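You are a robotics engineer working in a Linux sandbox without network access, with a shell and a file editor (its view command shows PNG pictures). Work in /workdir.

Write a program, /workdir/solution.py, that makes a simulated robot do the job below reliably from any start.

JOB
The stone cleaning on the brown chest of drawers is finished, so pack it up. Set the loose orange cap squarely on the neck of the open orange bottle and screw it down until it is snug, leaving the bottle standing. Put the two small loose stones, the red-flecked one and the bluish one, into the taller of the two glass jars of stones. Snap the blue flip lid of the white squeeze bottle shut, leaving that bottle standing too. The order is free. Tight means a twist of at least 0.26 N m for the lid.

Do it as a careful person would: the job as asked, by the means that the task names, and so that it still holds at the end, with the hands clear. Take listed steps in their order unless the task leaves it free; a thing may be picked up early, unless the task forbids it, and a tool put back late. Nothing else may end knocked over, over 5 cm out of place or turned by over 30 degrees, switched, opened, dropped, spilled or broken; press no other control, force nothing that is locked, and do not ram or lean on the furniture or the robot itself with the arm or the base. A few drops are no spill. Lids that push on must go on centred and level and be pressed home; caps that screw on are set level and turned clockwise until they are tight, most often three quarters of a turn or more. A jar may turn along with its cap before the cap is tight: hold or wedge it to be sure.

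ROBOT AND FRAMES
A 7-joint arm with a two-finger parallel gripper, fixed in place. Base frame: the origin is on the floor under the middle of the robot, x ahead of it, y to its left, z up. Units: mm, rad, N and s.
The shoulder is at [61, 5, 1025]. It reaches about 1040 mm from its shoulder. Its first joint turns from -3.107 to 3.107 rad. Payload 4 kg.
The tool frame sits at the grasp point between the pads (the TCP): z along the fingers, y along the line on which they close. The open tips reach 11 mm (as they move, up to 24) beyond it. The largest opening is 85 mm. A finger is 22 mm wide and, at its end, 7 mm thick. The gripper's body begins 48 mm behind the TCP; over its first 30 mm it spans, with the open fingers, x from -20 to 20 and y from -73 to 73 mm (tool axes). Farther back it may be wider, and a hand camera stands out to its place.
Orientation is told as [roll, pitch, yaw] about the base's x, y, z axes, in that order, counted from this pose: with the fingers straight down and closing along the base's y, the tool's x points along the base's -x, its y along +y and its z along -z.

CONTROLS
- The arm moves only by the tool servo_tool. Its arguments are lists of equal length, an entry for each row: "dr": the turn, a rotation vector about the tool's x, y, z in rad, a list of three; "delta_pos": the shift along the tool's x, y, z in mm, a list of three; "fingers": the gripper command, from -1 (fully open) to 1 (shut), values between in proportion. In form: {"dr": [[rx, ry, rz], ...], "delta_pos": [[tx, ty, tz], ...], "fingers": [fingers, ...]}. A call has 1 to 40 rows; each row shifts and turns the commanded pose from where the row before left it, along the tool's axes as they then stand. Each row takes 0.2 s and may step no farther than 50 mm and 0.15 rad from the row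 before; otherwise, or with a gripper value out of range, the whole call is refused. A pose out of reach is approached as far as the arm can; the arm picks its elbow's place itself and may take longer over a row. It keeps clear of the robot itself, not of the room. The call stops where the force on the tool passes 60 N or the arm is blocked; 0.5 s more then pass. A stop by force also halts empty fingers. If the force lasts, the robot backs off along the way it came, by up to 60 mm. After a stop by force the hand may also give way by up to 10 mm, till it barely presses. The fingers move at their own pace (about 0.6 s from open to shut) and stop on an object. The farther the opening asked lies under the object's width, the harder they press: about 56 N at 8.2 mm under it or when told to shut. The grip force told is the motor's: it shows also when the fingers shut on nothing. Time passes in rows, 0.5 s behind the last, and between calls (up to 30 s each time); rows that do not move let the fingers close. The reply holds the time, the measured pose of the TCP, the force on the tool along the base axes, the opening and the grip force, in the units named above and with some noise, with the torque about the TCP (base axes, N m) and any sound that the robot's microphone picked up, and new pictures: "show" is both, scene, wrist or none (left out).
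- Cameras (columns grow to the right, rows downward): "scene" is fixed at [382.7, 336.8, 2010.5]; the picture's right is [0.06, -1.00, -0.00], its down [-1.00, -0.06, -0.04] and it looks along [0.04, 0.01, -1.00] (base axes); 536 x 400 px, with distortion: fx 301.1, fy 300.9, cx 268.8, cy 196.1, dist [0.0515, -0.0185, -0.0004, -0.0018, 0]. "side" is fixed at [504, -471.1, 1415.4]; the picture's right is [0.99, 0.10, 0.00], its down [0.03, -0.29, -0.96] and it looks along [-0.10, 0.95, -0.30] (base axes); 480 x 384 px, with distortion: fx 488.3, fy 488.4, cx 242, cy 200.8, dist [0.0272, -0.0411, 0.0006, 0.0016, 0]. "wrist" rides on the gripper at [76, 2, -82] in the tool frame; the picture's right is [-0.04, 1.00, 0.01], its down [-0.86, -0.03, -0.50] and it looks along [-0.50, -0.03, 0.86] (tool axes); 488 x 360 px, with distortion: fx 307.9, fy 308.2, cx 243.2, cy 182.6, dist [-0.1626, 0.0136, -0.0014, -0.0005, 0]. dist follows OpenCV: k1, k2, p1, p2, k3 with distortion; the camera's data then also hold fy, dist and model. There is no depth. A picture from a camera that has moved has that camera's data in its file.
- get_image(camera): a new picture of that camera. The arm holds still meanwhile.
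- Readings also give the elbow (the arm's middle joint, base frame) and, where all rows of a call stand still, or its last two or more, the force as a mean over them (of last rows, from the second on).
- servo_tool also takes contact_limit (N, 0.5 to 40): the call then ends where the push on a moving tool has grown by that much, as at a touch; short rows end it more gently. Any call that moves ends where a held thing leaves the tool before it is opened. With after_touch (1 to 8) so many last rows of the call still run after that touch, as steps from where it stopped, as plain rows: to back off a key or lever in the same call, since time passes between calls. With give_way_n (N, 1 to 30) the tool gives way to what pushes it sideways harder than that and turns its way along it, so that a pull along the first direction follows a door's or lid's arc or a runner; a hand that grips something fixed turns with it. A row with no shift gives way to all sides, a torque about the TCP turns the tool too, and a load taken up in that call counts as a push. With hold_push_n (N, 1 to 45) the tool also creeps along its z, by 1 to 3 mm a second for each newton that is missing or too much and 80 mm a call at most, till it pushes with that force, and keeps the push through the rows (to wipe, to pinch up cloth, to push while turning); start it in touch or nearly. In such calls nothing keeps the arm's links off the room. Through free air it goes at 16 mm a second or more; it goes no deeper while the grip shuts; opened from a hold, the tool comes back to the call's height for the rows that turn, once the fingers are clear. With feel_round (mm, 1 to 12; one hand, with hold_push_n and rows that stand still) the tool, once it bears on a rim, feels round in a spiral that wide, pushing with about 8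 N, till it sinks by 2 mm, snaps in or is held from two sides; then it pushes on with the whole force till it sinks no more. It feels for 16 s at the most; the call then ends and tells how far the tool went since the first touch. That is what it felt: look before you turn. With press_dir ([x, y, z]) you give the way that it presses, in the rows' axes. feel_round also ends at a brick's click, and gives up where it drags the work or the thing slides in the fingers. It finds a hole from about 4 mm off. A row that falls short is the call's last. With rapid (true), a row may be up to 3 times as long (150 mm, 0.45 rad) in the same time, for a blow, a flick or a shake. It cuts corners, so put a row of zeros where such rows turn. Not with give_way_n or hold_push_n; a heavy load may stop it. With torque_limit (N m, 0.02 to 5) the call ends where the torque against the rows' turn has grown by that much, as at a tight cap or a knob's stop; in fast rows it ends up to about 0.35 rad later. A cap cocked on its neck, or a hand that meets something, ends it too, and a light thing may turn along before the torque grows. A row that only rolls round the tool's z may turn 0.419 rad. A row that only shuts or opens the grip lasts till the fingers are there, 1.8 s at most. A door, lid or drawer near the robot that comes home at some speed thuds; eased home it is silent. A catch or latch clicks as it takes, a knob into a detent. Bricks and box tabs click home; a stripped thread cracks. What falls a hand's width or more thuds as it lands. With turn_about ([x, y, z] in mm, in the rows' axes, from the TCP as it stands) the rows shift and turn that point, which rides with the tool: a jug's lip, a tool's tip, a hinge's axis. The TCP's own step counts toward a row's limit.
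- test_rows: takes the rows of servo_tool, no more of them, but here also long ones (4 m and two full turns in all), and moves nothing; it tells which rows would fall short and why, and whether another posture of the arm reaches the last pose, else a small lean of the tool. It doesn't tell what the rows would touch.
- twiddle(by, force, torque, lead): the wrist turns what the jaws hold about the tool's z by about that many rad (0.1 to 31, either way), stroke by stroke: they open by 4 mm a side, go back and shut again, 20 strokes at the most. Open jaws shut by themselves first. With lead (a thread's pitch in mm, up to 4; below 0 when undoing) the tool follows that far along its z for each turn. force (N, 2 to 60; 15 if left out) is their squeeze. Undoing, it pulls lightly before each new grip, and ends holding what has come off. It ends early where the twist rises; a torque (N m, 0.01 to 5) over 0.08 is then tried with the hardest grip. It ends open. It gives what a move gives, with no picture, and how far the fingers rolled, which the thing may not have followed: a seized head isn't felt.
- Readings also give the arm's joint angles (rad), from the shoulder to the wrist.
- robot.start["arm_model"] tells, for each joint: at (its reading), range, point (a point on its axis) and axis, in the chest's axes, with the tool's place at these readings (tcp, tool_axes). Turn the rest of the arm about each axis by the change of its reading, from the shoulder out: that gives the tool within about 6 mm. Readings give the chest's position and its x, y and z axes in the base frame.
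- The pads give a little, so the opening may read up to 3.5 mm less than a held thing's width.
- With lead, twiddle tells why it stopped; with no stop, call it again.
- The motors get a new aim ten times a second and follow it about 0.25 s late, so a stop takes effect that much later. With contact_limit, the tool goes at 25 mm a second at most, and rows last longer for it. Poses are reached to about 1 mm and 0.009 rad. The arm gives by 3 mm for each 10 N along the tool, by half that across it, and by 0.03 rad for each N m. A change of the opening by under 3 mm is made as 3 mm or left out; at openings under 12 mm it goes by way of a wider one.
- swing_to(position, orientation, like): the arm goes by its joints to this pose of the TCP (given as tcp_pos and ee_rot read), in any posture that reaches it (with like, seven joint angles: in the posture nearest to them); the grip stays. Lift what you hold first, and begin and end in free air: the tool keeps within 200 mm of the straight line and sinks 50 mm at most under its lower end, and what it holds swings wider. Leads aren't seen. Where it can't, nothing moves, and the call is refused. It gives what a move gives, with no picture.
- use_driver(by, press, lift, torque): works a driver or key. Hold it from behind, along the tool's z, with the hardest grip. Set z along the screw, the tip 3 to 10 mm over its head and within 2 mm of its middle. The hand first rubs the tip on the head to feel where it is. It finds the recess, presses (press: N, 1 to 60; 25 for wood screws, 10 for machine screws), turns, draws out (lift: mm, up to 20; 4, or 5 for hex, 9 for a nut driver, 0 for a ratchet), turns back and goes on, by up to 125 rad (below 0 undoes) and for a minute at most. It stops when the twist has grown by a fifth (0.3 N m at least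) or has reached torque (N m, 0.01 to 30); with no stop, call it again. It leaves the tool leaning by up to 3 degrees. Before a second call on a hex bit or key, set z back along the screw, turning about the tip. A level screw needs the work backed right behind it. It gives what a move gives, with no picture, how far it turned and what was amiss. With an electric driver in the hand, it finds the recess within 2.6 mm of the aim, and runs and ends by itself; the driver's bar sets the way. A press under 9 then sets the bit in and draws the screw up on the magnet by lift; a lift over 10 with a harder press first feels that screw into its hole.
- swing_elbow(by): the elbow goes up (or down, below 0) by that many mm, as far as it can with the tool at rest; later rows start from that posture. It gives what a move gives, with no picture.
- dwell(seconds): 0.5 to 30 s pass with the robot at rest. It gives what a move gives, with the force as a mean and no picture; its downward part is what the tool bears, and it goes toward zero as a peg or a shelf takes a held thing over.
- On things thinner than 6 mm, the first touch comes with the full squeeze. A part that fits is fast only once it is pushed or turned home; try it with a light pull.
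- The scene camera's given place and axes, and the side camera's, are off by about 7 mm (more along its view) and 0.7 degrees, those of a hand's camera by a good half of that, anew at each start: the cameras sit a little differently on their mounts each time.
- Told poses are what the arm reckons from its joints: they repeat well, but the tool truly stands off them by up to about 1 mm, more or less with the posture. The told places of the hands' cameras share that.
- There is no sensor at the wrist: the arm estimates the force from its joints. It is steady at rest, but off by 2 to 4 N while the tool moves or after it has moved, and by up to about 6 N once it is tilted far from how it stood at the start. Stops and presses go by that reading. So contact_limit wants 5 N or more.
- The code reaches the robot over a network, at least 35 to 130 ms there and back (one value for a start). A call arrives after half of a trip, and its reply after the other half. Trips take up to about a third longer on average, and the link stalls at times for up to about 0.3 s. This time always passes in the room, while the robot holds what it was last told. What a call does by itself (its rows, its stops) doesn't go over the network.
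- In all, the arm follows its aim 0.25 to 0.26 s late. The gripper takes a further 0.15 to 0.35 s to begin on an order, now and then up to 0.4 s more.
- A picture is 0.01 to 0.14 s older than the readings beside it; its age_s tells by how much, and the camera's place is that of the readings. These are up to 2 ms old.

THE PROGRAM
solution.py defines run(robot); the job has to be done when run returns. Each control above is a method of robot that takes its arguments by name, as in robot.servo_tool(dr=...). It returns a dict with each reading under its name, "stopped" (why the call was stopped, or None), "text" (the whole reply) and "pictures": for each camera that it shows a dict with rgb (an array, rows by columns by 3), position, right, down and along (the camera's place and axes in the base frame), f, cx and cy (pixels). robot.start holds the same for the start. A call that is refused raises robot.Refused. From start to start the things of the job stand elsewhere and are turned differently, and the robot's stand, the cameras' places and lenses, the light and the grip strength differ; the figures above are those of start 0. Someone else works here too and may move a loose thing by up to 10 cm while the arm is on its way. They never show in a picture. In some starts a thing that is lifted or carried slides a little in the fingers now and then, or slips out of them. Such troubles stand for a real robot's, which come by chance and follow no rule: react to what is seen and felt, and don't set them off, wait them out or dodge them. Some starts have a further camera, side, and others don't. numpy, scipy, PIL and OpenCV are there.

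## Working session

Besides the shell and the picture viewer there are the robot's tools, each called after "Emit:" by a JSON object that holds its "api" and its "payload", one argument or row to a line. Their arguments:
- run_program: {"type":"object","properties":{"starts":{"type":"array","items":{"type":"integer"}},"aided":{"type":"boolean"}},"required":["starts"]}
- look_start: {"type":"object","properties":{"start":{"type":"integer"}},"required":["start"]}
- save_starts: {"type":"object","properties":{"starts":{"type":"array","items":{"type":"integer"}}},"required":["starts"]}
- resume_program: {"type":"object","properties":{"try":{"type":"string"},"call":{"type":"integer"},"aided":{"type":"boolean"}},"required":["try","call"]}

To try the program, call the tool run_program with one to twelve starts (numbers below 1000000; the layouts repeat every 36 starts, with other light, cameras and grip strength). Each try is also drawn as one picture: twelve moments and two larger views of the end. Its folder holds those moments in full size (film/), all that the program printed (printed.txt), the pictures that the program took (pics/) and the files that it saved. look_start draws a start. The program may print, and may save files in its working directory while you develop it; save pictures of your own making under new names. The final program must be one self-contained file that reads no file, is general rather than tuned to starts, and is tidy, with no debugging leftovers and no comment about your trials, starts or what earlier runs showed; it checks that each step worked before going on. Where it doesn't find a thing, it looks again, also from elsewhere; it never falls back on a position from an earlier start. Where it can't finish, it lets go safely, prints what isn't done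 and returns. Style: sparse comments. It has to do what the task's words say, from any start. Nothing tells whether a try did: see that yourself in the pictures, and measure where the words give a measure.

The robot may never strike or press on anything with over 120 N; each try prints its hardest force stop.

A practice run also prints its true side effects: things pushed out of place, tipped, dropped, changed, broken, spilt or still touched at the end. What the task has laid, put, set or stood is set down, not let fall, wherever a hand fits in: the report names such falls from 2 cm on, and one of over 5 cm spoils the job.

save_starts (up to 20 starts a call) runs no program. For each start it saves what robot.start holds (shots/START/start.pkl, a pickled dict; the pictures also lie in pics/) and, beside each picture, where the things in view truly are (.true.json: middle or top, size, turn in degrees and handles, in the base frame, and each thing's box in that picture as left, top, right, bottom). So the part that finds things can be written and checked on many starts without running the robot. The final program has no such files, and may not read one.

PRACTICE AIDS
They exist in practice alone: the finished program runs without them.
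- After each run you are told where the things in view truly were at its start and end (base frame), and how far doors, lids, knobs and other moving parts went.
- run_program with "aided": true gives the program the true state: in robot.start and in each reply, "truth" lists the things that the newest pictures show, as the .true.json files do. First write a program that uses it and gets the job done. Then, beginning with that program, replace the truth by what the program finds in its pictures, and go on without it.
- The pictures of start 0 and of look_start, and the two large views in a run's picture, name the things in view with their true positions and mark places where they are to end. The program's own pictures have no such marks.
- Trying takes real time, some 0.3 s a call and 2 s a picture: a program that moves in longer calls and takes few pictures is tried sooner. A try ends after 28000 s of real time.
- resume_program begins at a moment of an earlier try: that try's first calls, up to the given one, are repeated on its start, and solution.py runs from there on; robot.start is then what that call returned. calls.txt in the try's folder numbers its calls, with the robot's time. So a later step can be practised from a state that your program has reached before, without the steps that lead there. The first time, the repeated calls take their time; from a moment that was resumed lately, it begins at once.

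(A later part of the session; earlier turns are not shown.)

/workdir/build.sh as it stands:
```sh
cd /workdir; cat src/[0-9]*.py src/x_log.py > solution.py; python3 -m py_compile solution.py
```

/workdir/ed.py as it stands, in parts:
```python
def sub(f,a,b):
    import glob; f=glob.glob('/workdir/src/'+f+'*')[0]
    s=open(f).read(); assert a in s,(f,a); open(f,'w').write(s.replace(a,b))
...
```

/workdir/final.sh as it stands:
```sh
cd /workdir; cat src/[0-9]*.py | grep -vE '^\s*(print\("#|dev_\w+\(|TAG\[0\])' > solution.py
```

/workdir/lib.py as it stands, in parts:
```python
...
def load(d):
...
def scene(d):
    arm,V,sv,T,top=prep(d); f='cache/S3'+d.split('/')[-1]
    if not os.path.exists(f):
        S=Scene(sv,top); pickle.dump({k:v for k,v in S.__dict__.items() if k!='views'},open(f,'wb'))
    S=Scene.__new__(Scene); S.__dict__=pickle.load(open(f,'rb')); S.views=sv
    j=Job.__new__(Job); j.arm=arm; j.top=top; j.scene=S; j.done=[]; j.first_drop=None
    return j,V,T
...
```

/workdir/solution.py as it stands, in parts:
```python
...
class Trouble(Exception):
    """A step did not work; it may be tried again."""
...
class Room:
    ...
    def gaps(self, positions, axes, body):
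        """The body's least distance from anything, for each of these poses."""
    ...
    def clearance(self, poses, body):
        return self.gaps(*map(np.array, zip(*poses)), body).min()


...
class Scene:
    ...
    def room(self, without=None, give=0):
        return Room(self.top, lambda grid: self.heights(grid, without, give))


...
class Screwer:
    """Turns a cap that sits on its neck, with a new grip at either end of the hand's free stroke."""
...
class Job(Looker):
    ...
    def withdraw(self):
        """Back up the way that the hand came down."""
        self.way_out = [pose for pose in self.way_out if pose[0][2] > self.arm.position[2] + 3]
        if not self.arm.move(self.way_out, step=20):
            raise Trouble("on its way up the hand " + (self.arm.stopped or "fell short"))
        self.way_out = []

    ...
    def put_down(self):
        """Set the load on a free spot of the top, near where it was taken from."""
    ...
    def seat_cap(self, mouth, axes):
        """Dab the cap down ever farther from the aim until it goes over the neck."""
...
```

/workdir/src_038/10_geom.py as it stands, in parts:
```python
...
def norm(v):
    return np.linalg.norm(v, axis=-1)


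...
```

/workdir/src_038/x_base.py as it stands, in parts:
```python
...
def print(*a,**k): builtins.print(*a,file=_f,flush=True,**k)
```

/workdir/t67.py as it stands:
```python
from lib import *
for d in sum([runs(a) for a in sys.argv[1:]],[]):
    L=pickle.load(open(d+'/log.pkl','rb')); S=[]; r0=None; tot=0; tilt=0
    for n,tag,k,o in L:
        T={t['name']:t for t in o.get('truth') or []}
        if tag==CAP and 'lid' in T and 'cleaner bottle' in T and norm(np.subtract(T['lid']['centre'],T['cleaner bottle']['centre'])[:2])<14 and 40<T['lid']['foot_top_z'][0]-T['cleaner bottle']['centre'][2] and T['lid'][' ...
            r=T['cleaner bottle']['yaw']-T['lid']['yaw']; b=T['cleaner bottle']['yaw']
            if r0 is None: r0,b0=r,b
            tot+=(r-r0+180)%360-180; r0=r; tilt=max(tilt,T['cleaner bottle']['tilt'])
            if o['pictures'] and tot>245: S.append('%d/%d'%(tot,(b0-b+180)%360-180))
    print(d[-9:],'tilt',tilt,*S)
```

```bash
cd /workdir && cat caponly.sh out.sh && sh caponly.sh && cat >> solution.py <<'EOF'

_tw, _wr, _N = Screwer.twist, Screwer.wrench, [0, 0]
def _twist(s, a, p):
    _N[0] += 1
    if _N[0] == 6: raise Trouble("forced in twist")
    return _tw(s, a, p)
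def _wrench(s):
    _N[1] += 1
    r = _wr(s)
    if _N[1] == 1: raise Trouble("forced in wrench")
    return r
Screwer.twist, Screwer.wrench = _twist, _wrench
EOF
python3 -m py_compile solution.py && echo ok
```

```text
cd /workdir; sh build.sh; sed -i 's/Arm.CRAMPED), steps)/Arm.CRAMPED), [CAP])/' solution.py
# out.sh [run prefix] : compact out.txt of the last batch
cd /workdir; p=${1:-$(ls runs | tail -1 | cut -c1-3)}; for d in runs/$p*; do echo "== $d"; sed 's/array//g; s/np.float[0-9]*//g; s/  */ /g; s/\.0\b//g; s/, /,/g; s/\[ /[/g; s/ \]/]/g; s/\(\.[0-9][0-9]\)[0-9]*/\1/g' $d/out.txt | tr -d "'()" | cut -c1-220; done
ok
```

Emit:
{"api": "run_program", "payload": {
  "starts": [56,40,61],
  "aided": true
}}

```text
start 56: the program ran to its end; ended at 751 s after 488 calls; force stops 0; side effects: none; picture: runs/039_start56/film.png
truly, at the start (base frame, mm): cleaner bottle middle [161.0, 558.0, 879.0], turned 65.0 degrees; jasper stone middle [93.0, 443.0, 772.0], turned 142.0 degrees; tall jar middle [51.0, 607.0, 873.0], turned -32.0 degrees; sodalite stone middle [22.0, 459.0, 771.0], turned -145.0 degrees; cream cleanser flip lid middle [373.0, 813.0, 966.0], turned to 117.2 degrees (shut 0.0, open 150.0); field stone middle [50.0, 606.0, 911.0], turned 89.0 degrees; field stone middle [55.0, 608.0, 885.0], turned 125.0 degrees; field stone middle [49.0, 608.0, 858.0], turned 38.0 degrees; wooden urn middle [-93.0, 404.0, 849.0], turned -20.0 degrees; field stone middle [56.0, 605.0, 832.0], turned -24.0 degrees; sock rabbit middle [-85.0, 523.0, 878.0], turned 21.0 degrees
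truly, at the end (base frame, mm): cleaner bottle middle [151.0, 552.0, 879.0], turned 60.0 degrees; jasper stone middle [93.0, 443.0, 772.0], turned 142.0 degrees; tall jar middle [51.0, 607.0, 873.0], turned -32.0 degrees; sodalite stone middle [22.0, 459.0, 771.0], turned -145.0 degrees; cream cleanser flip lid middle [373.0, 813.0, 966.0], turned to 117.2 degrees (shut 0.0, open 150.0); lid middle [151.0, 552.0, 989.0], turned 64.0 degrees; field stone middle [50.0, 606.0, 911.0], turned 89.0 degrees; field stone middle [55.0, 608.0, 885.0], turned 125.0 degrees; field stone middle [49.0, 608.0, 858.0], turned 38.0 degrees; field stone middle [193.0, 705.0, 858.0], turned -110.0 degrees; field stone middle [56.0, 605.0, 832.0], turned -24.0 degrees; field stone middle [195.0, 704.0, 832.0], turned 23.0 degrees; short jar middle [195.0, 703.0, 842.0], turned 2.0 degrees; field stone middle [53.0, 607.0, 805.0], turned -36.0 degrees; mounted sketch middle [72.0, 778.0, 904.0], turned 42.0 degrees; field stone middle [197.0, 702.0, 805.0], turned -158.0 degrees
truly, parts that move: cream cleanser flip lid turns from 0 (shut) to 150 (open) degrees: 117.2 at the start, 117.2 to 117.2 on the way, 117.2 at the end; corner chest top drawer slides from 0 (shut) to 285 (open) mm: 0 at the start, 0 to 0 on the way, 0 at the end
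orange cap: forced in twist
orange cap: forced in wrench
red-flecked stone: NOT done
bluish stone: NOT done
flip lid: NOT done

start 40: the program ran to its end; ended at 1439 s after 850 calls; force stops 0; side effects: none; picture: runs/039_start40/film.png
truly, at the start (base frame, mm): cleaner bottle middle [387.0, 639.0, 995.0], turned 158.0 degrees; jasper stone middle [421.0, 458.0, 873.0], turned 108.0 degrees; tall jar middle [534.0, 467.0, 988.0], turned -167.0 degrees; sodalite stone middle [507.0, 573.0, 873.0], turned -5.0 degrees; cream cleanser flip lid middle [454.0, 56.0, 1096.0], turned to 145.3 degrees (shut 0.0, open 150.0); cream cleanser middle [457.0, 99.0, 974.0], turned 176.0 degrees; field stone middle [514.0, 287.0, 971.0], turned 82.0 degrees; baseball glove middle [505.0, -98.0, 947.0], turned 176.0 degrees; field stone middle [512.0, 287.0, 941.0], turned -145.0 degrees; short jar middle [511.0, 288.0, 953.0], turned -166.0 degrees; model car middle [628.0, 87.0, 874.0], turned 176.0 degrees; field stone middle [509.0, 289.0, 911.0], turned 34.0 degrees; field stone middle [511.0, 290.0, 881.0], turned -140.0 degrees; lid middle [397.0, 293.0, 875.0], turned 173.0 degrees; mounted sketch middle [703.0, 328.0, 1032.0], turned -93.0 degrees; field stone middle [535.0, 469.0, 1031.0], turned -45.0 degrees
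truly, at the end (base frame, mm): cleaner bottle middle [409.0, 653.0, 995.0], turned 150.0 degrees; jasper stone middle [421.0, 458.0, 873.0], turned 108.0 degrees; tall jar middle [534.0, 467.0, 988.0], turned -167.0 degrees; sodalite stone middle [507.0, 573.0, 873.0], turned -5.0 degrees; cream cleanser flip lid middle [454.0, 56.0, 1096.0], turned to 145.3 degrees (shut 0.0, open 150.0); lid middle [409.0, 653.0, 1119.0], turned 75.0 degrees; field stone middle [535.0, 469.0, 1031.0], turned -45.0 degrees; field stone middle [532.0, 463.0, 1001.0], turned -9.0 degrees; wooden urn middle [479.0, 782.0, 965.0], turned -173.0 degrees; field stone middle [536.0, 467.0, 971.0], turned -96.0 degrees; field stone middle [528.0, 465.0, 941.0], turned -158.0 degrees; sock rabbit middle [627.0, 720.0, 993.0], turned -121.0 degrees; field stone middle [533.0, 465.0, 911.0], turned -171.0 degrees; field stone middle [535.0, 466.0, 881.0], turned 56.0 degrees
truly, parts that move: cream cleanser flip lid turns from 0 (shut) to 150 (open) degrees: 145.3 at the start, 145.3 to 145.3 on the way, 145.3 at the end; corner chest top drawer slides from 0 (shut) to 322 (open) mm: 0 at the start, 0 to 0 on the way, 0 at the end
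orange cap: the cap did not go over the neck
while backing off: the arm stopped in row 12: the held thing left the tool; the commanded pose is now the measured one
orange cap: forced in twist
orange cap: forced in wrench
red-flecked stone: NOT done
bluish stone: NOT done
flip lid: NOT done

start 61: the program ran to its end; ended at 545 s after 306 calls; force stops 0; side effects: none; picture: runs/039_start61/film.png
truly, at the start (base frame, mm): cleaner bottle middle [566.0, 125.0, 970.0], turned -144.0 degrees; jasper stone middle [785.0, 198.0, 851.0], turned 162.0 degrees; tall jar middle [759.0, 48.0, 963.0], turned 123.0 degrees; sodalite stone middle [679.0, 293.0, 851.0], turned 167.0 degrees; cream cleanser flip lid middle [414.0, -241.0, 1056.0], turned to 135.7 degrees (shut 0.0, open 150.0)
truly, at the end (base frame, mm): cleaner bottle middle [561.0, 126.0, 970.0], turned -145.0 degrees; jasper stone middle [785.0, 198.0, 851.0], turned 162.0 degrees; tall jar middle [759.0, 48.0, 963.0], turned 123.0 degrees; sodalite stone middle [679.0, 293.0, 851.0], turned 167.0 degrees; cream cleanser flip lid middle [414.0, -241.0, 1056.0], turned to 135.7 degrees (shut 0.0, open 150.0); lid middle [561.0, 126.0, 1091.0], turned -116.0 degrees; field stone middle [761.0, 48.0, 1006.0], turned -115.0 degrees; field stone middle [754.0, 49.0, 976.0], turned -79.0 degrees; field stone middle [760.0, 46.0, 947.0], turned -167.0 degrees; field stone middle [755.0, 52.0, 917.0], turned 132.0 degrees; field stone middle [757.0, 48.0, 888.0], turned 119.0 degrees; field stone middle [758.0, 47.0, 859.0], turned -14.0 degrees; wooden urn middle [788.0, 309.0, 943.0], turned 170.0 degrees; mounted sketch middle [768.0, -149.0, 997.0], turned -136.0 degrees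; field stone middle [585.0, -204.0, 947.0], turned 57.0 degrees; sock rabbit middle [874.0, 168.0, 972.0], turned -102.0 degrees
truly, parts that move: cream cleanser flip lid turns from 0 (shut) to 150 (open) degrees: 135.7 at the start, 135.7 to 135.7 on the way, 135.7 at the end; corner chest top drawer slides from 0 (shut) to 315 (open) mm: 0 at the start, 0 to 0 on the way, 0 at the end
orange cap: forced in twist
orange cap: forced in wrench
red-flecked stone: NOT done
bluish stone: NOT done
flip lid: NOT done
```

```bash
cd /workdir && python3 t67.py 039; sh out.sh 039_start40 | grep -v '^# tw' | head -70
```

```text
9_start40 tilt 1 256/12 265/21 265/-21 284/-11 284/-11 284/-11 284/-11 284/-11 284/-11 284/-11 284/-11 284/-11 284/-11 285/6 284/25 284/-21 284/8 285/-20 285/9 284/-17 285/13 284/-20 285/8 285/8
9_start56 tilt 1 258/1 269/7 270/24 269/-20 269/0 269/0 269/0 269/0 269/0 269/0 269/0 269/0 269/0 269/0 269/0 269/0 269/0 269/0 269/0 269/17 269/-24 270/-18 269/0 269/-22 269/-1 269/-19 269/3 269/-19 270/2 269/-19 269/2 269/-20 270/-1 269/-13 270/8 270/-17 270/5 269/-16 269/6 270/-17 269/6 269/-17 269/13 269/-18 269/12 270/-19 270/3 269/5
9_start61 tilt 1 250/8 256/19 256/-23 270/-13 270/-13 270/-13 270/-13 270/-13 270/-13 270/-13 270/-13 270/-13 270/-13 270/-13 270/-13 270/-13 270/-13 270/-13 270/4 270/21 269/-20 270/3 270/-21 270/1 270/-22 270/1 270/1
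== runs/039_start40
# [0.35,0.31,0.14,0.12,0.11,0.06]
# [0.48,0.41,0.12]
# [0.8,0.18]
# urn [0.31,0.54,0.31]
# [0.92,0.1]
# [0.6,0.16]
# [0.95,0.15]
@ z 0.25 [544. 220.] {red: 2,blu: 3,ora: 1,fli: 41,tal: 1}
# mouth 0.77
@ err orange b [0.74 0.56]
# cap [2.97 -3.89 0. 0.05] 0.69
@ err orange c [1.51 -0.22]
# plan 60.16 -0.55 32.83
# give 0
# cap [-2.27 1.1 -0. -0.2] 0.83
# offset [-0.44 -0.06 0.]
@ err orange c [1.07 -0.28]
# width 41.7
# mouth close 0 [0.03 0.06] 0.94
# first 0
orange cap: the cap did not go over the neck
# the arm stopped in row 12: the held thing left the tool; the commanded pose is now the measured one
while backing off: the arm stopped in row 12: the held thing left the tool; the commanded pose is now the measured one
# [0.36,0.3,0.13,0.13,0.11,-0]
# [0.63,0.34,0.11]
# [0.72,0.12]
# urn [0.32,0.51,0.32]
# [0.86,0.14]
# [0.64,0.19]
# [0.5,0.08]
@ z 0.25 [544. 220.] {red: 1,blu: 3,ora: 0,fli: 35,tal: 1}
# mouth 0.78
@ err orange b [0.65 0.44]
# cap [-2.75 -0.78 0. 0.13] 0.75
@ err orange c [1.15 0.4]
# plan 60.08 -0.55 2.79
# plan 51.08 -0.55 2.79
# give 0
# cap [0.77 0.77 -0. -0.17] 0.82
# offset [0.02 0.07 0.]
@ err orange c [1.16 0.47]
# width 42
# mouth close 0 [-0.55 0.04] 0.94
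# first 0
# seat 2 0 17.66
@ bottle [387,640,995] 158 0 cap [387,640,1122] 8 0
# turns 0.5 0.91
orange cap: forced in twist
# [0.36,0.27,0.17,0.13,0.07,0.06]
# [0.25,0.06,0.03]
# [0.81,0.2]
# urn [0.33,0.62,0.33]
# [0.8,0.09]
# [0.77,0.15]
# [0.22,0.15]
@ z 0.25 [544. 220.] {red: 1,blu: 3,ora: 1,fli: 41,tal: 1}
@ err orange b [1.17 0.9]
# turns 0.5 0.91
orange cap: forced in wrench
# [0.37,0.3,0.15,0.14,0.07,0.02]
# [0.23,0.05,0.01]
# [0.77,0.25]
# urn [0.29,0.56,0.29]
# [0.79,0.09]
# [0.67,0.15]
# [0.16,0.12]
@ z 0.25 [544. 220.] {red: 1,blu: 3,ora: 0,fli: 35,tal: 0}
@ err orange b [0.57 0.09]
# turns 0.55 1.04
```

```bash
cd /workdir && cat > t101.py <<'EOF'
import pickle,sys,numpy as np
from scipy.spatial.transform import Rotation
np.set_printoptions(precision=1,suppress=True,linewidth=200)
L=pickle.load(open(f'runs/{sys.argv[1]}/log.pkl','rb'))
D=np.diag([-1,1,-1.])
a,b=int(sys.argv[2]),int(sys.argv[3])
for i,(n,tag,k,o) in list(enumerate(L))[a:b]:
    T={t['name']:t for t in o.get('truth') or []}
    R=Rotation.from_euler('xyz',o['ee_rot']).as_matrix()@D; p=np.array(o['tcp_pos'])
    s=''
    if 'lid' in T: c=np.array(T['lid']['centre']); s=f"cap {c} inhand {(c-p)@R} tilt {T['lid']['tilt']}"
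    if s or len(sys.argv)>4: print(i,round(o['time']),p,o['grip_width'],(o['stopped'] or '')[:30],s,o.get('heard') or '')
EOF
python3 t101.py 039_start40 40 260 | awk 'NR<200' | cut -c1-170 | uniq -f6 | head -40
```

```text
47 121 [ 350.9  339.3 1207. ] 85.2  cap [397. 293. 875.] inhand [-53.2  15.  333.8] tilt 0 
48 123 [ 351.7  338.8 1205.7] 85.2  cap [397. 293. 875.] inhand [-53.6  14.5 332.3] tilt 0 
50 127 [ 364.5  305.5 1206.9] 85.2  cap [397. 293. 875.] inhand [-49.6  12.  329.8] tilt 0 
51 128 [ 364.5  305.4 1206.8] 85.2  cap [397. 293. 875.] inhand [-49.6  11.3 329.7] tilt 0 
52 131 [ 364.5  305.4 1206.9] 60.0  cap [397. 293. 875.] inhand [-49.7  11.3 329.8] tilt 0 
53 139 [ 393.6  295.7 1208.9] 60.0  cap [397. 293. 875.] inhand [171.4  -1.3 286.6] tilt 0 
54 141 [ 393.6  295.6 1208.7] 60.0  cap [397. 293. 875.] inhand [171.4  -1.2 286.4] tilt 0 
55 153 [393.4 295.5 927.5] 60.0  cap [397. 293. 875.] inhand [23.8 -0.2 47. ] tilt 0 
56 154 [393.4 295.8 927.9] 60.0  cap [397. 293. 875.] inhand [23.9 -0.5 47.4] tilt 0 
57 156 [393.4 295.9 893. ] 60.0  cap [397. 293. 875.] inhand [ 5.5 -0.4 17.7] tilt 0 
58 158 [393.5 296.  893.2] 47.3  cap [397. 293. 875.] inhand [ 5.5 -0.5 17.9] tilt 0 
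59 159 [393.4 295.9 893.3] 41.7  cap [397. 293. 875.] inhand [ 5.6 -0.4 18. ] tilt 0 
60 164 [ 395.4  295.3 1209.5] 41.7  cap [ 399.  293. 1192.] inhand [ 5.4  0.1 17.2] tilt 3 
61 168 [ 384.5  635.7 1217.1] 41.7  cap [ 386.  638. 1203.] inhand [ 5.   0.5 13.4] tilt 8 
62 170 [ 383.5  635.7 1216.8] 41.7  cap [ 385.  637. 1202.] inhand [ 6.  -0.1 13.7] tilt 8 
63 172 [ 383.2  635.1 1174.9] 41.7  cap [ 385.  637. 1160.] inhand [ 5.5  0.1 14.1] tilt 8 
64 173 [ 383.2  635.2 1175.4] 41.7  cap [ 385.  637. 1161.] inhand [ 5.3  0.  13.6] tilt 8 
65 174 [ 383.3  635.2 1175.4] 41.7  cap [ 385.  637. 1161.] inhand [ 5.4  0.1 13.6] tilt 8 
66 175 [ 384.8  635.9 1176.5] 41.7  cap [ 386.  638. 1162.] inhand [ 5.6  0.7 13.6] tilt 8 
67 176 [ 379.5  640.2 1164.3] 41.7  cap [ 381.  642. 1150.] inhand [ 5.5  0.2 13.4] tilt 8 
68 179 [ 379.8  640.4 1157.7] 41.7 stopped in row 9: the force on cap [ 381.  642. 1143.] inhand [ 6.   0.2 13.5] tilt 7 
69 180 [ 379.8  640.4 1161.7] 41.7  cap [ 382.  642. 1147.] inhand [ 5.4 -0.5 13.9] tilt 7 
70 180 [ 379.9  640.3 1161.7] 41.7  cap [ 382.  642. 1147.] inhand [ 5.4 -0.4 13.9] tilt 7 
71 181 [ 383.6  635.4 1163.6] 41.7  cap [ 385.  637. 1149.] inhand [ 5.8  0.1 13.6] tilt 8 
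72 184 [ 383.3  635.2 1158. ] 41.7 stopped in row 8: the force on cap [ 385.  637. 1143.] inhand [ 5.8  0.1 14.1] tilt 7 
73 184 [ 383.8  635.5 1161.2] 41.7  cap [ 385.  637. 1146.] inhand [ 6.4  0.2 13.9] tilt 7 
74 185 [ 384.4  635.8 1161.7] 41.7  cap [ 386.  637. 1147.] inhand [ 6.1 -0.2 13.5] tilt 7 
75 186 [ 383.5  635.6 1163.1] 41.7  cap [ 385.  637. 1148.] inhand [ 6.  -0.1 14. ] tilt 8 
76 188 [ 383.6  635.3 1158.2] 41.7 stopped in row 7: the force on cap [ 385.  637. 1144.] inhand [ 5.5  0.3 13.3] tilt 8 
77 189 [ 383.4  635.5 1162.1] 41.7  cap [ 385.  637. 1147.] inhand [ 6. -0. 14.] tilt 8 
78 190 [ 383.4  635.4 1162.3] 41.7  cap [ 385.  637. 1148.] inhand [ 5.5  0.  13.4] tilt 8 
79 191 [ 383.6  636.6 1163.1] 41.7  cap [ 385.  638. 1148.] inhand [ 6.2  0.  13.9] tilt 8 
80 193 [ 383.5  636.1 1158. ] 41.7 stopped in row 8: the force on cap [ 385.  638. 1143.] inhand [ 5.8  0.3 14. ] tilt 7 
81 194 [ 383.4  636.2 1161.2] 41.7  cap [ 385.  638. 1147.] inhand [ 5.4  0.2 13.4] tilt 7 
82 194 [ 383.5  636.2 1161.3] 41.7  cap [ 385.  638. 1147.] inhand [ 5.5  0.2 13.4] tilt 7 
83 195 [ 384.6  634.6 1164.8] 41.7  cap [ 386.  637. 1150.] inhand [ 5.4  0.6 14. ] tilt 8 
84 198 [ 384.2  634.7 1157.9] 41.7 stopped in row 7: the force on cap [ 386.  637. 1143.] inhand [ 5.3  0.3 14.2] tilt 7 
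85 198 [ 384.2  634.8 1161.7] 41.7  cap [ 386.  636. 1147.] inhand [ 5.8 -0.4 13.7] tilt 8 
86 199 [ 384.3  634.7 1161.7] 41.7  cap [ 386.  636. 1147.] inhand [ 5.8 -0.3 13.7] tilt 8 
87 201 [ 384.   636.9 1163.8] 41.7  cap [ 386.  639. 1149.] inhand [ 5.3  0.  14.1] tilt 8 
```

```bash
cd /workdir && python3 t101.py 039_start40 88 275 | grep -v '^[0-9]* [0-9]* .* 41\.[0-9]  cap' | cut -c1-170 | awk 'NR%3==0' | head -30;  python3 t101.py 039_start40 262 300 all| cut -c1-190
```

```text
96 214 [ 385.6  636.5 1155.7] 41.7 stopped in row 8: the force on cap [ 385.  636. 1145.] inhand [6.3 0.  8.7] tilt 11 
108 229 [ 386.5  637.2 1155.7] 41.7 stopped in row 9: the force on cap [ 386.  637. 1145.] inhand [6.  0.2 8.9] tilt 12 
120 244 [ 384.7  637.3 1155.8] 41.7 stopped in row 8: the force on cap [ 384.  637. 1145.] inhand [6.3 0.3 8.8] tilt 11 
132 259 [ 383.   636.7 1155.5] 41.7 stopped in row 9: the force on cap [ 383.  636. 1144.] inhand [ 6.5 -0.5  9.5] tilt 11 
144 274 [ 381.5  635.4 1155.2] 41.7 stopped in row 9: the force on cap [ 381.  635. 1144.] inhand [6.4 0.1 9.2] tilt 11 
156 289 [ 382.1  633.8 1154.6] 41.7 stopped in row 9: the force on cap [ 382.  634. 1144.] inhand [5.5 0.2 9. ] tilt 11 
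168 305 [ 384.5  634.7 1153.9] 41.7 stopped in row 10: the force o cap [ 383.  633. 1145.] inhand [ 6.6 -0.1  6.4] tilt 16 
180 320 [ 387.3  636.6 1155. ] 41.7 stopped in row 8: the force on cap [ 386.  635. 1146.] inhand [ 6.4 -0.2  6.6] tilt 16 
192 337 [ 387.2  638.5 1155.1] 41.7 stopped in row 9: the force on cap [ 386.  637. 1146.] inhand [ 6.4 -0.2  6.7] tilt 16 
204 352 [ 385.7  639.  1154.6] 41.7 stopped in row 9: the force on cap [ 384.  638. 1146.] inhand [6.1 0.4 6.3] tilt 16 
216 369 [ 383.2  638.8 1154.7] 41.7 stopped in row 9: the force on cap [ 382.  638. 1146.] inhand [5.8 0.2 6.6] tilt 16 
228 385 [ 380.6  634.5 1154. ] 41.7 stopped in row 10: the force o cap [ 379.  633. 1145.] inhand [6.6 0.1 6.5] tilt 16 
240 400 [ 382.6  633.5 1153.5] 41.7 stopped in row 8: the force on cap [ 381.  632. 1145.] inhand [6.3 0.1 6.1] tilt 16 
252 416 [ 386.6  633.8 1154.7] 41.7 stopped in row 10: the force o cap [ 385.  632. 1146.] inhand [ 6.6 -0.1  6.1] tilt 16 
264 431 [ 389.1  636.8 1155.3] 41.7 stopped in row 9: the force on cap [ 388.  635. 1146.] inhand [ 6.6 -0.5  6.9] tilt 16 
273 452 [ 531.    55.8 1252.7] 0.0  cap [542.  37. 875.] inhand [-32.7  47.5 373.9] tilt 0 
262 428 [ 381.1  634.2 1161. ] 41.7  cap [ 379.  633. 1152.] inhand [6.7 0.6 6.5] tilt 16 
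263 429 [ 389.2  636.5 1163.7] 41.7  cap [ 388.  635. 1155.] inhand [ 6.2 -0.2  6.4] tilt 16 
264 431 [ 389.1  636.8 1155.3] 41.7 stopped in row 9: the force on cap [ 388.  635. 1146.] inhand [ 6.6 -0.5  6.9] tilt 16 
265 432 [ 389.1  636.9 1160.3] 41.7  cap [ 387.  635. 1151.] inhand [7.3 0.1 6.5] tilt 16 
266 433 [ 389.2  636.8 1160.6] 41.7  cap [ 387.  635. 1151.] inhand [7.4 0.3 6.7] tilt 16 
267 434 [ 382.1  638.5 1163.4] 41.7  cap [ 380.  637. 1154.] inhand [7.  0.4 6.7] tilt 17 
268 436 [ 381.9  638.  1154.7] 41.7 stopped in row 9: the force on cap [ 380.  637. 1146.] inhand [6.3 0.6 6.3] tilt 16 
269 437 [ 381.9  638.  1154.8] 41.7  cap [ 380.  636. 1146.] inhand [ 6.9 -0.1  6.1] tilt 17 
270 438 [ 384.   636.5 1214.9] 41.7  cap [ 382.  635. 1206.] inhand [6.8 0.4 6.3] tilt 16 
271 448 [ 562.1  172.1 1252.3] 41.7  cap [ 570.  174. 1250.] inhand [ 7.2 -0.4  4.4] tilt 70 
272 451 [ 531.2   55.7 1252.7] 9.5 stopped in row 12: the held th cap [555.  66. 887.] inhand [-44.2  17.9 363.5] tilt 44 thud
273 452 [ 531.    55.8 1252.7] 0.0  cap [542.  37. 875.] inhand [-32.7  47.5 373.9] tilt 0 
274 454 [ 531.    55.8 1252.7] 84.8  cap [542.  37. 875.] inhand [-32.7  47.5 373.9] tilt 0 
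275 458 [ 462.6  -34.4 1213.5] 84.8  cap [542.  37. 875.] inhand [-114.9  -16.6  335.4] tilt 0 
276 460 [ 463.7  -34.8 1214.6] 84.8  cap [542.  37. 875.] inhand [-114.7  -14.7  336.5] tilt 0 
277 461 [ 463.7  -34.7 1214.5] 84.8  cap [542.  37. 875.] inhand [-114.7  -15.5  336.4] tilt 0 
278 465 [ 414.   213.9 1236.9] 84.8   
279 466 [ 414.   213.4 1236.9] 84.8   
280 468 [ 324.   331.1 1277.8] 84.8   
281 470 [ 323.6  331.1 1278. ] 84.8   
282 471 [ 323.6  331.1 1277.9] 84.8   
283 476 [ 340.5  450.  1275.9] 84.8   
284 476 [ 340.6  450.  1275.9] 84.8   
285 479 [ 361.2  634.2 1271.2] 84.8   
286 480 [ 361.3  634.  1271.8] 84.8   
287 483 [ 502.7  629.6 1228.8] 84.8   
288 485 [ 502.5  629.1 1229.2] 84.8   
289 486 [ 502.4  628.8 1229.1] 84.8   
290 488 [ 513.6  541.4 1230.5] 84.8   
291 489 [ 513.5  541.5 1230.2] 84.8   
292 491 [ 509.1  406.5 1238.7] 84.8   
293 492 [ 509.1  406.6 1238.5] 84.8   
294 494 [ 508.2  264.1 1281.8] 84.8   
295 494 [ 507.9  264.8 1282.1] 84.8   
296 497 [ 496.2  106.5 1281.2] 84.8  cap [542.  37. 875.] inhand [-77.9 160.2 374.4] tilt 0 
297 498 [ 496.3  106.9 1281.5] 84.8  cap [542.  37. 875.] inhand [-77.5 160.7 374.7] tilt 0 
298 500 [ 482.7  -59.4 1285.8] 84.8  cap [542.  37. 875.] inhand [-36.8  -6.8 424.5] tilt 0 
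299 501 [ 482.7  -59.3 1285.7] 84.8  cap [542.  37. 875.] inhand [-36.2  -7.1 424.4] tilt 0 
```

```bash
cd /workdir && grep -H -E '^# seat|did not go over' runs/03[3-9]*/out.txt | sed 's/runs.//; s/.out.txt:/ /; s/\(\.[0-9]\)[0-9]*/\1/g' | awk '{printf "%s | ", $0} NR%3==0{print ""}'
cat > t102.py <<'EOF'
import pickle,sys,glob,numpy as np
from scipy.spatial.transform import Rotation
D=np.diag([-1,1,-1.])
for d in sorted(glob.glob('runs/03[3-9]*/log.pkl')):
    L=pickle.load(open(d,'rb')); out=[]; last=None
    for i,(n,tag,k,o) in enumerate(L):
        T={t['name']:t for t in o.get('truth') or []}
        if 'lid' not in T or 'cleaner bottle' not in T: continue
        c=np.array(T['lid']['centre']); b=T['cleaner bottle']
        R=Rotation.from_euler('xyz',o['ee_rot']).as_matrix()@D; p=np.array(o['tcp_pos'])
        if k.get('contact_limit')==6 and np.linalg.norm((c-b['centre'])[:2])<12 and o['gripper_force']>5 and o['grip_width']>30 and tag=='orange cap':
            out.append(last)
        last=T['lid']['tilt']
    if out: print(d[5:-8],out[:30])
EOF
python3 t102.py
```

```text
033_start112 # seat 1 0 16.4 | 033_start122 # seat 0 0 15.8 | 033_start148 # seat 0 1.9 20.4 | 
033_start42 # seat 0 5.0 21.6 | 033_start50408 # seat 4 0 16.0 | 033_start78 # seat 0 1.0 17.9 | 
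034_start112 # seat 0 0 15.9 | 034_start153 # seat 0 0 16.1 | 034_start155 # seat 1 0.6 17.5 | 
034_start157 # seat 1 0 15.9 | 034_start159 # seat 4 0 17.4 | 034_start160 # seat 0 1.9 20.2 | 
034_start163 # seat 0 0 15.6 | 034_start184 # seat 0 0 19.3 | 035_start163 # seat 0 0 16.1 | 
035_start180 # seat 0 4.8 27.8 | 035_start182 # seat 0 0 16.3 | 035_start183 # seat 0 1.9 18.2 | 
035_start184 # seat 0 0 16.8 | 035_start185 # seat 5 0.6 17.7 | 035_start187 # seat 0 0.9 17.2 | 
035_start190 # seat 0 0 15.6 | 035_start192 # seat 1 5.2 21.6 | 035_start198 # seat 0 0.0 16.4 | 
037_start26 # seat 0 0.3 16.5 | 037_start29 # seat 0 0 15.8 | 038_start26 # seat 3 0 14.9 | 
038_start29 # seat 2 0 16.7 | 038_start62 # seat 0 0 14.4 | 038_start65 # seat 0 0.4 19.1 | 
039_start40 orange cap: the cap did not go over the neck | 039_start40 # seat 2 0 17.6 | 039_start56 # seat 0 0 16.6 | 
039_start61 # seat 1 0 14.9 | Traceback (most recent call last):
  File "/workdir/t102.py", line 10, in <module>
    R=Rotation.from_euler('xyz',o['ee_rot']).as_matrix()@D; p=np.array(o['tcp_pos'])
                                ~^^^^^^^^^^
KeyError: 'ee_rot'
```

```bash
cd /workdir && sed -i "s/if 'lid' not in T or/if 'ee_rot' not in o or 'lid' not in T or/" t102.py && python3 t102.py | tr -d ',' | awk '{printf "%s | ", $0} NR%3==0{print ""}'
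```

```text
033_start112 [1 0 0] | 033_start122 [1 0] | 033_start148 [6 9] | 
033_start42 [0 0] | 033_start50408 [0 1 0 0 1 0] | 033_start78 [0 0] | 
034_start112 [0 0] | 034_start153 [0 1] | 034_start155 [1 0 0] | 
034_start157 [0 0 0] | 034_start159 [1 1 1 1 1 1] | 034_start160 [0 0] | 
034_start163 [0 0] | 034_start184 [3 3] | 035_start163 [0 1] | 
035_start180 [1 0] | 035_start182 [0 0] | 035_start183 [0 0] | 
035_start184 [0 1] | 035_start185 [0 0 0 0 0 0 0] | 035_start187 [0 0] | 
035_start190 [0 1] | 035_start192 [2 2 2] | 035_start198 [1 1] | 
037_start26 [0 0] | 037_start29 [0 0] | 038_start26 [0 0 1 0 0] | 
038_start29 [0 0 0 0] | 038_start62 [0 0] | 038_start65 [2 2] | 
039_start40 [8 8 8 8 8 8 8 12 11 11 12 12 12 11 12 11 12 11 11 11 12 11 11 16 17 16 16 16 17 16] | 039_start56 [3 2] | 039_start61 [0 0 0] | 
```

```bash
cd /workdir && cat ed.py | head -20; python3 - <<'EOF'
from ed import sub
sub('60','''        self.capped = False
        self.done = []''','''        self.capped, self.dabs = False, 14
        self.done = []''')
sub('60','''        """Dab the cap down ever farther from the aim until it goes over the neck."""''','''        """Dab the cap down ever farther from the aim; tell whether it went over the neck."""''')
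sub('60','''        for i in range(50):
            slid''','''        for i in range(self.dabs):
            slid''')
sub('60','''                return
            rim = depth
        raise Trouble("the cap did not go over the neck")''','''                return True
            rim = depth
        self.dabs += 12
        return False''')
sub('60','''        self.seat_cap(mouth, way[0][1])
''','''        if not self.seat_cap(mouth, way[0][1]):
            self.withdraw()
            self.put_down()
            raise Trouble("the cap did not go over the neck")
''')
sub('60','''        arm, load = self.arm, self.load
        position, axes = load.way[0]''','''        arm, load, room = self.arm, self.load, self.scene.room()
        position, axes = load.way[0]''')
sub('60','''        gaps = self.room.gaps(places, all_axes''','''        gaps = room.gaps(places, all_axes''')
sub('60','''UP, 36, self.room, load.opening) for i in np.argsort(-merits)[:200])''','''UP, 36, room, load.opening) for i in np.argsort(-merits)[:200])''')
sub('60','''if way and self.room.clearance(way, body) > 8), load.way)''','''if way and room.clearance(way, body) > 8), load.way)''')
EOF
sh caponly.sh && cat >> solution.py <<'EOF'

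_sc, _N = Job.seat_cap, [0]
def _seat(s, mouth, axes):
    _N[0] += 1
    if _N[0] == 1 and s.robot.start['tcp_pos'] and FORCE:
        s.dabs = 2
        return _sc(s, mouth + [5, 0, 0, 0], axes)
    return _sc(s, mouth, axes)
FORCE = True
Job.seat_cap = _seat
Job.screw_down = lambda *a: None
EOF
python3 -m py_compile solution.py && echo ok
```

```text
def sub(f,a,b):
    import glob; f=glob.glob('/workdir/src/'+f+'*')[0]
    s=open(f).read(); assert a in s,(f,a); open(f,'w').write(s.replace(a,b))
def between(f,a,b,new):
    import glob; f=glob.glob('/workdir/src/'+f+'*')[0]
    s=open(f).read(); i=s.index(a); j=s.index(b,i) if b else len(s); open(f,'w').write(s[:i]+new+s[j:])
ok
```

Emit:
{"api": "run_program", "payload": {
  "starts": [40,45,62],
  "aided": true
}}

```text
start 40: the program ran to its end; ended at 372 s after 151 calls; force stops 0; side effects: none; picture: runs/040_start40/film.png
truly, at the start (base frame, mm): cleaner bottle middle [387.0, 639.0, 995.0], turned 158.0 degrees; jasper stone middle [421.0, 458.0, 873.0], turned 108.0 degrees; tall jar middle [534.0, 467.0, 988.0], turned -167.0 degrees; sodalite stone middle [507.0, 573.0, 873.0], turned -5.0 degrees; cream cleanser flip lid middle [454.0, 56.0, 1096.0], turned to 145.3 degrees (shut 0.0, open 150.0); cream cleanser middle [457.0, 99.0, 974.0], turned 176.0 degrees; field stone middle [514.0, 287.0, 971.0], turned 82.0 degrees; baseball glove middle [505.0, -98.0, 947.0], turned 176.0 degrees; field stone middle [512.0, 287.0, 941.0], turned -145.0 degrees; short jar middle [511.0, 288.0, 953.0], turned -166.0 degrees; model car middle [628.0, 87.0, 874.0], turned 176.0 degrees; field stone middle [509.0, 289.0, 911.0], turned 34.0 degrees; field stone middle [511.0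, 290.0, 881.0], turned -140.0 degrees; lid middle [397.0, 293.0, 875.0], turned 173.0 degrees; mounted sketch middle [703.0, 328.0, 1032.0], turned -93.0 degrees; field stone middle [535.0, 469.0, 1031.0], turned -45.0 degrees
truly, at the end (base frame, mm): cleaner bottle middle [386.0, 639.0, 995.0], turned 158.0 degrees; jasper stone middle [421.0, 458.0, 873.0], turned 108.0 degrees; tall jar middle [534.0, 467.0, 988.0], turned -167.0 degrees; sodalite stone middle [507.0, 573.0, 873.0], turned -5.0 degrees; cream cleanser flip lid middle [454.0, 56.0, 1096.0], turned to 145.3 degrees (shut 0.0, open 150.0); lid middle [386.0, 639.0, 1122.0], turned -68.0 degrees; field stone middle [535.0, 469.0, 1031.0], turned -45.0 degrees; field stone middle [532.0, 463.0, 1001.0], turned -9.0 degrees; field stone middle [536.0, 467.0, 971.0], turned -96.0 degrees; wooden urn middle [479.0, 782.0, 965.0], turned -173.0 degrees; field stone middle [528.0, 465.0, 941.0], turned -158.0 degrees; sock rabbit middle [627.0, 720.0, 993.0], turned -121.0 degrees; field stone middle [533.0, 465.0, 911.0], turned -171.0 degrees; field stone middle [535.0, 466.0, 881.0], turned 56.0 degrees; field stone middle [514.0, 287.0, 971.0], turned 82.0 degrees
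truly, parts that move: cream cleanser flip lid turns from 0 (shut) to 150 (open) degrees: 145.3 at the start, 145.3 to 145.3 on the way, 145.3 at the end; corner chest top drawer slides from 0 (shut) to 322 (open) mm: 0 at the start, 0 to 0 on the way, 0 at the end
orange cap: the cap did not go over the neck
red-flecked stone: NOT done
bluish stone: NOT done
flip lid: NOT done

start 45: the program ran to its end; ended at 388 s after 160 calls; force stops 0; side effects: none; picture: runs/040_start45/film.png
truly, at the start (base frame, mm): cleaner bottle middle [310.0, 334.0, 885.0], turned -26.0 degrees; jasper stone middle [375.0, 216.0, 777.0], turned -155.0 degrees; tall jar middle [458.0, 313.0, 879.0], turned 168.0 degrees; sodalite stone middle [423.0, 418.0, 777.0], turned 80.0 degrees; cream cleanser flip lid middle [416.0, -66.0, 991.0], turned to 103.9 degrees (shut 0.0, open 150.0); field stone middle [425.0, 98.0, 864.0], turned 12.0 degrees; cream cleanser middle [417.0, -38.0, 869.0], turned 179.0 degrees; field stone middle [425.0, 100.0, 837.0], turned 145.0 degrees; short jar middle [426.0, 101.0, 848.0], turned 124.0 degrees; field stone middle [459.0, 314.0, 917.0], turned -70.0 degrees; field stone middle [426.0, 103.0, 811.0], turned -36.0 degrees; mounted sketch middle [587.0, 160.0, 914.0], turned -90.0 degrees; field stone middle [455.0, 311.0, 890.0], turned -35.0 degrees; field stone middle [427.0, 101.0, 784.0], turned 150.0 degrees; lid middle [309.0, 109.0, 779.0], turned 174.0 degrees; field stone middle [460.0, 313.0, 864.0], turned -122.0 degrees
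truly, at the end (base frame, mm): cleaner bottle middle [310.0, 333.0, 885.0], turned -26.0 degrees; jasper stone middle [375.0, 216.0, 777.0], turned -155.0 degrees; tall jar middle [458.0, 313.0, 879.0], turned 168.0 degrees; sodalite stone middle [423.0, 418.0, 777.0], turned 80.0 degrees; cream cleanser flip lid middle [416.0, -66.0, 991.0], turned to 103.9 degrees (shut 0.0, open 150.0); lid middle [310.0, 333.0, 997.0], turned 148.0 degrees; field stone middle [459.0, 314.0, 917.0], turned -70.0 degrees; field stone middle [455.0, 311.0, 890.0], turned -35.0 degrees; field stone middle [460.0, 313.0, 864.0], turned -122.0 degrees; field stone middle [453.0, 314.0, 837.0], turned 176.0 degrees; field stone middle [457.0, 312.0, 811.0], turned 164.0 degrees; wooden urn middle [414.0, 514.0, 856.0], turned 166.0 degrees; field stone middle [458.0, 312.0, 784.0], turned 30.0 degrees; field stone middle [425.0, 98.0, 864.0], turned 12.0 degrees; sock rabbit middle [526.0, 459.0, 890.0], turned -130.0 degrees; field stone middle [425.0, 100.0, 837.0], turned 145.0 degrees
truly, parts that move: cream cleanser flip lid turns from 0 (shut) to 150 (open) degrees: 103.9 at the start, 103.9 to 103.9 on the way, 103.9 at the end; corner chest top drawer slides from 0 (shut) to 284 (open) mm: 0 at the start, 0 to 0 on the way, 0 at the end
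orange cap: the cap did not go over the neck
red-flecked stone: NOT done
bluish stone: NOT done
flip lid: NOT done

start 62: the program ran to its end; ended at 427 s after 194 calls; force stops 0; side effects: none; picture: runs/040_start62/film.png
truly, at the start (base frame, mm): cleaner bottle middle [330.0, 187.0, 841.0], turned -6.0 degrees; jasper stone middle [325.0, 364.0, 737.0], turned -28.0 degrees; tall jar middle [476.0, 322.0, 836.0], turned -160.0 degrees; sodalite stone middle [341.0, 288.0, 737.0], turned 3.0 degrees; cream cleanser flip lid middle [430.0, -63.0, 920.0], turned to 135.2 degrees (shut 0.0, open 150.0); field stone middle [443.0, 73.0, 821.0], turned 25.0 degrees; cream cleanser middle [428.0, -30.0, 818.0], turned -177.0 degrees; field stone middle [442.0, 75.0, 795.0], turned 158.0 degrees; short jar middle [444.0, 76.0, 806.0], turned 136.0 degrees; field stone middle [476.0, 324.0, 873.0], turned -38.0 degrees; field stone middle [443.0, 78.0, 770.0], turned -24.0 degrees; field stone middle [474.0, 319.0, 847.0], turned -3.0 degrees; mounted sketch middle [583.0, 221.0, 861.0], turned -105.0 degrees; lid middle [349.0, 35.0, 738.0], turned 177.0 degrees; field stone middle [444.0, 77.0, 744.0], turned 162.0 degrees
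truly, at the end (base frame, mm): cleaner bottle middle [330.0, 187.0, 842.0], turned -6.0 degrees; jasper stone middle [325.0, 364.0, 737.0], turned -28.0 degrees; tall jar middle [476.0, 322.0, 836.0], turned -160.0 degrees; sodalite stone middle [341.0, 288.0, 737.0], turned 3.0 degrees; cream cleanser flip lid middle [430.0, -63.0, 920.0], turned to 135.2 degrees (shut 0.0, open 150.0); lid middle [330.0, 187.0, 951.0], turned 154.0 degrees; field stone middle [476.0, 324.0, 873.0], turned -38.0 degrees; field stone middle [443.0, 73.0, 821.0], turned 25.0 degrees; field stone middle [474.0, 319.0, 847.0], turned -3.0 degrees; field stone middle [442.0, 75.0, 795.0], turned 158.0 degrees; short jar middle [444.0, 76.0, 806.0], turned 136.0 degrees; field stone middle [478.0, 323.0, 821.0], turned -90.0 degrees; field stone middle [443.0, 78.0, 770.0], turned -24.0 degrees; field stone middle [471.0, 320.0, 795.0], turned -152.0 degrees; mounted sketch middle [583.0, 221.0, 861.0], turned -105.0 degrees; cream cleanser middle [428.0, -30.0, 818.0], turned -177.0 degrees
truly, parts that move: cream cleanser flip lid turns from 0 (shut) to 150 (open) degrees: 135.2 at the start, 135.2 to 135.2 on the way, 135.2 at the end; piano key c eight slides from 0 (shut) to 9 (open) mm: -0 at the start, -0 to -0 on the way, -0 at the end; corner chest top drawer slides from 0 (shut) to 276 (open) mm: 0 at the start, 0 to 0 on the way, 0 at the end
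orange cap: the cap did not go over the neck
red-flecked stone: NOT done
bluish stone: NOT done
flip lid: NOT done
```

```bash
cd /workdir && cp -r src src_040 && sh final.sh && python3 -m py_compile solution.py && python3 unused.py; awk 'length>120' solution.py | wc -l; wc -l solution.py; grep -nE 'dev_|TAG|LAGS|truth|open\(|pickle|print\(' solution.py; grep -n '#' solution.py
```

```text
undefined set()
0
1745 solution.py
1705:                print("while backing off:", trouble)
1724:                print(f"{name}: {trouble}")
1743:        print("gave up:", trouble)
1745:        print(f"{name}: {'done' if name in job.done else 'NOT done'}")
14:MAST = np.array([-68.0, 177.0])  # the post on the robot's own base
15:TIGHT = 0.26  # N m
16:JAR_HEIGHTS = 4.13, 3.45  # of the tall and the short jar, in radii
18:BLIND_PITCH = 0.42  # beyond it, a held cap hides the bottle from the hand camera
27:# ---------------------------------------------------------------- geometry
183:# ---------------------------------------------------------------- the arm
329:# ---------------------------------------------------------------- the chest's top
435:# ---------------------------------------------------------------- the hand camera's true place
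505:# ---------------------------------------------------------------- what stands on the chest
877:# ---------------------------------------------------------------- moving and looking
1012:# ---------------------------------------------------------------- the job
1077:    LEAD, THREAD = 0.64, 4.7  # mm for each rad; rad until it is down
1264:    # ------------------------------------------------------------ picking up
1274:        costs *= (opening - width) / 18  # the narrower grasp is for where room counts most
1320:        if name != CAP:  # a stone is safe only with the tips right down on the top
1347:    # ------------------------------------------------------------ the stones
1406:    # ------------------------------------------------------------ the cap
1489:        rim = dab(6 * axes[:, 1])  # off the middle it lands on the rim, lower if it has slid along the fingers
1627:    # ------------------------------------------------------------ the flip lid
1655:        if lid[5] < 0.6 and self.hinge is not None:  # a flap that is down hides which side its hinge is on
1687:    # ------------------------------------------------------------ the whole job
```

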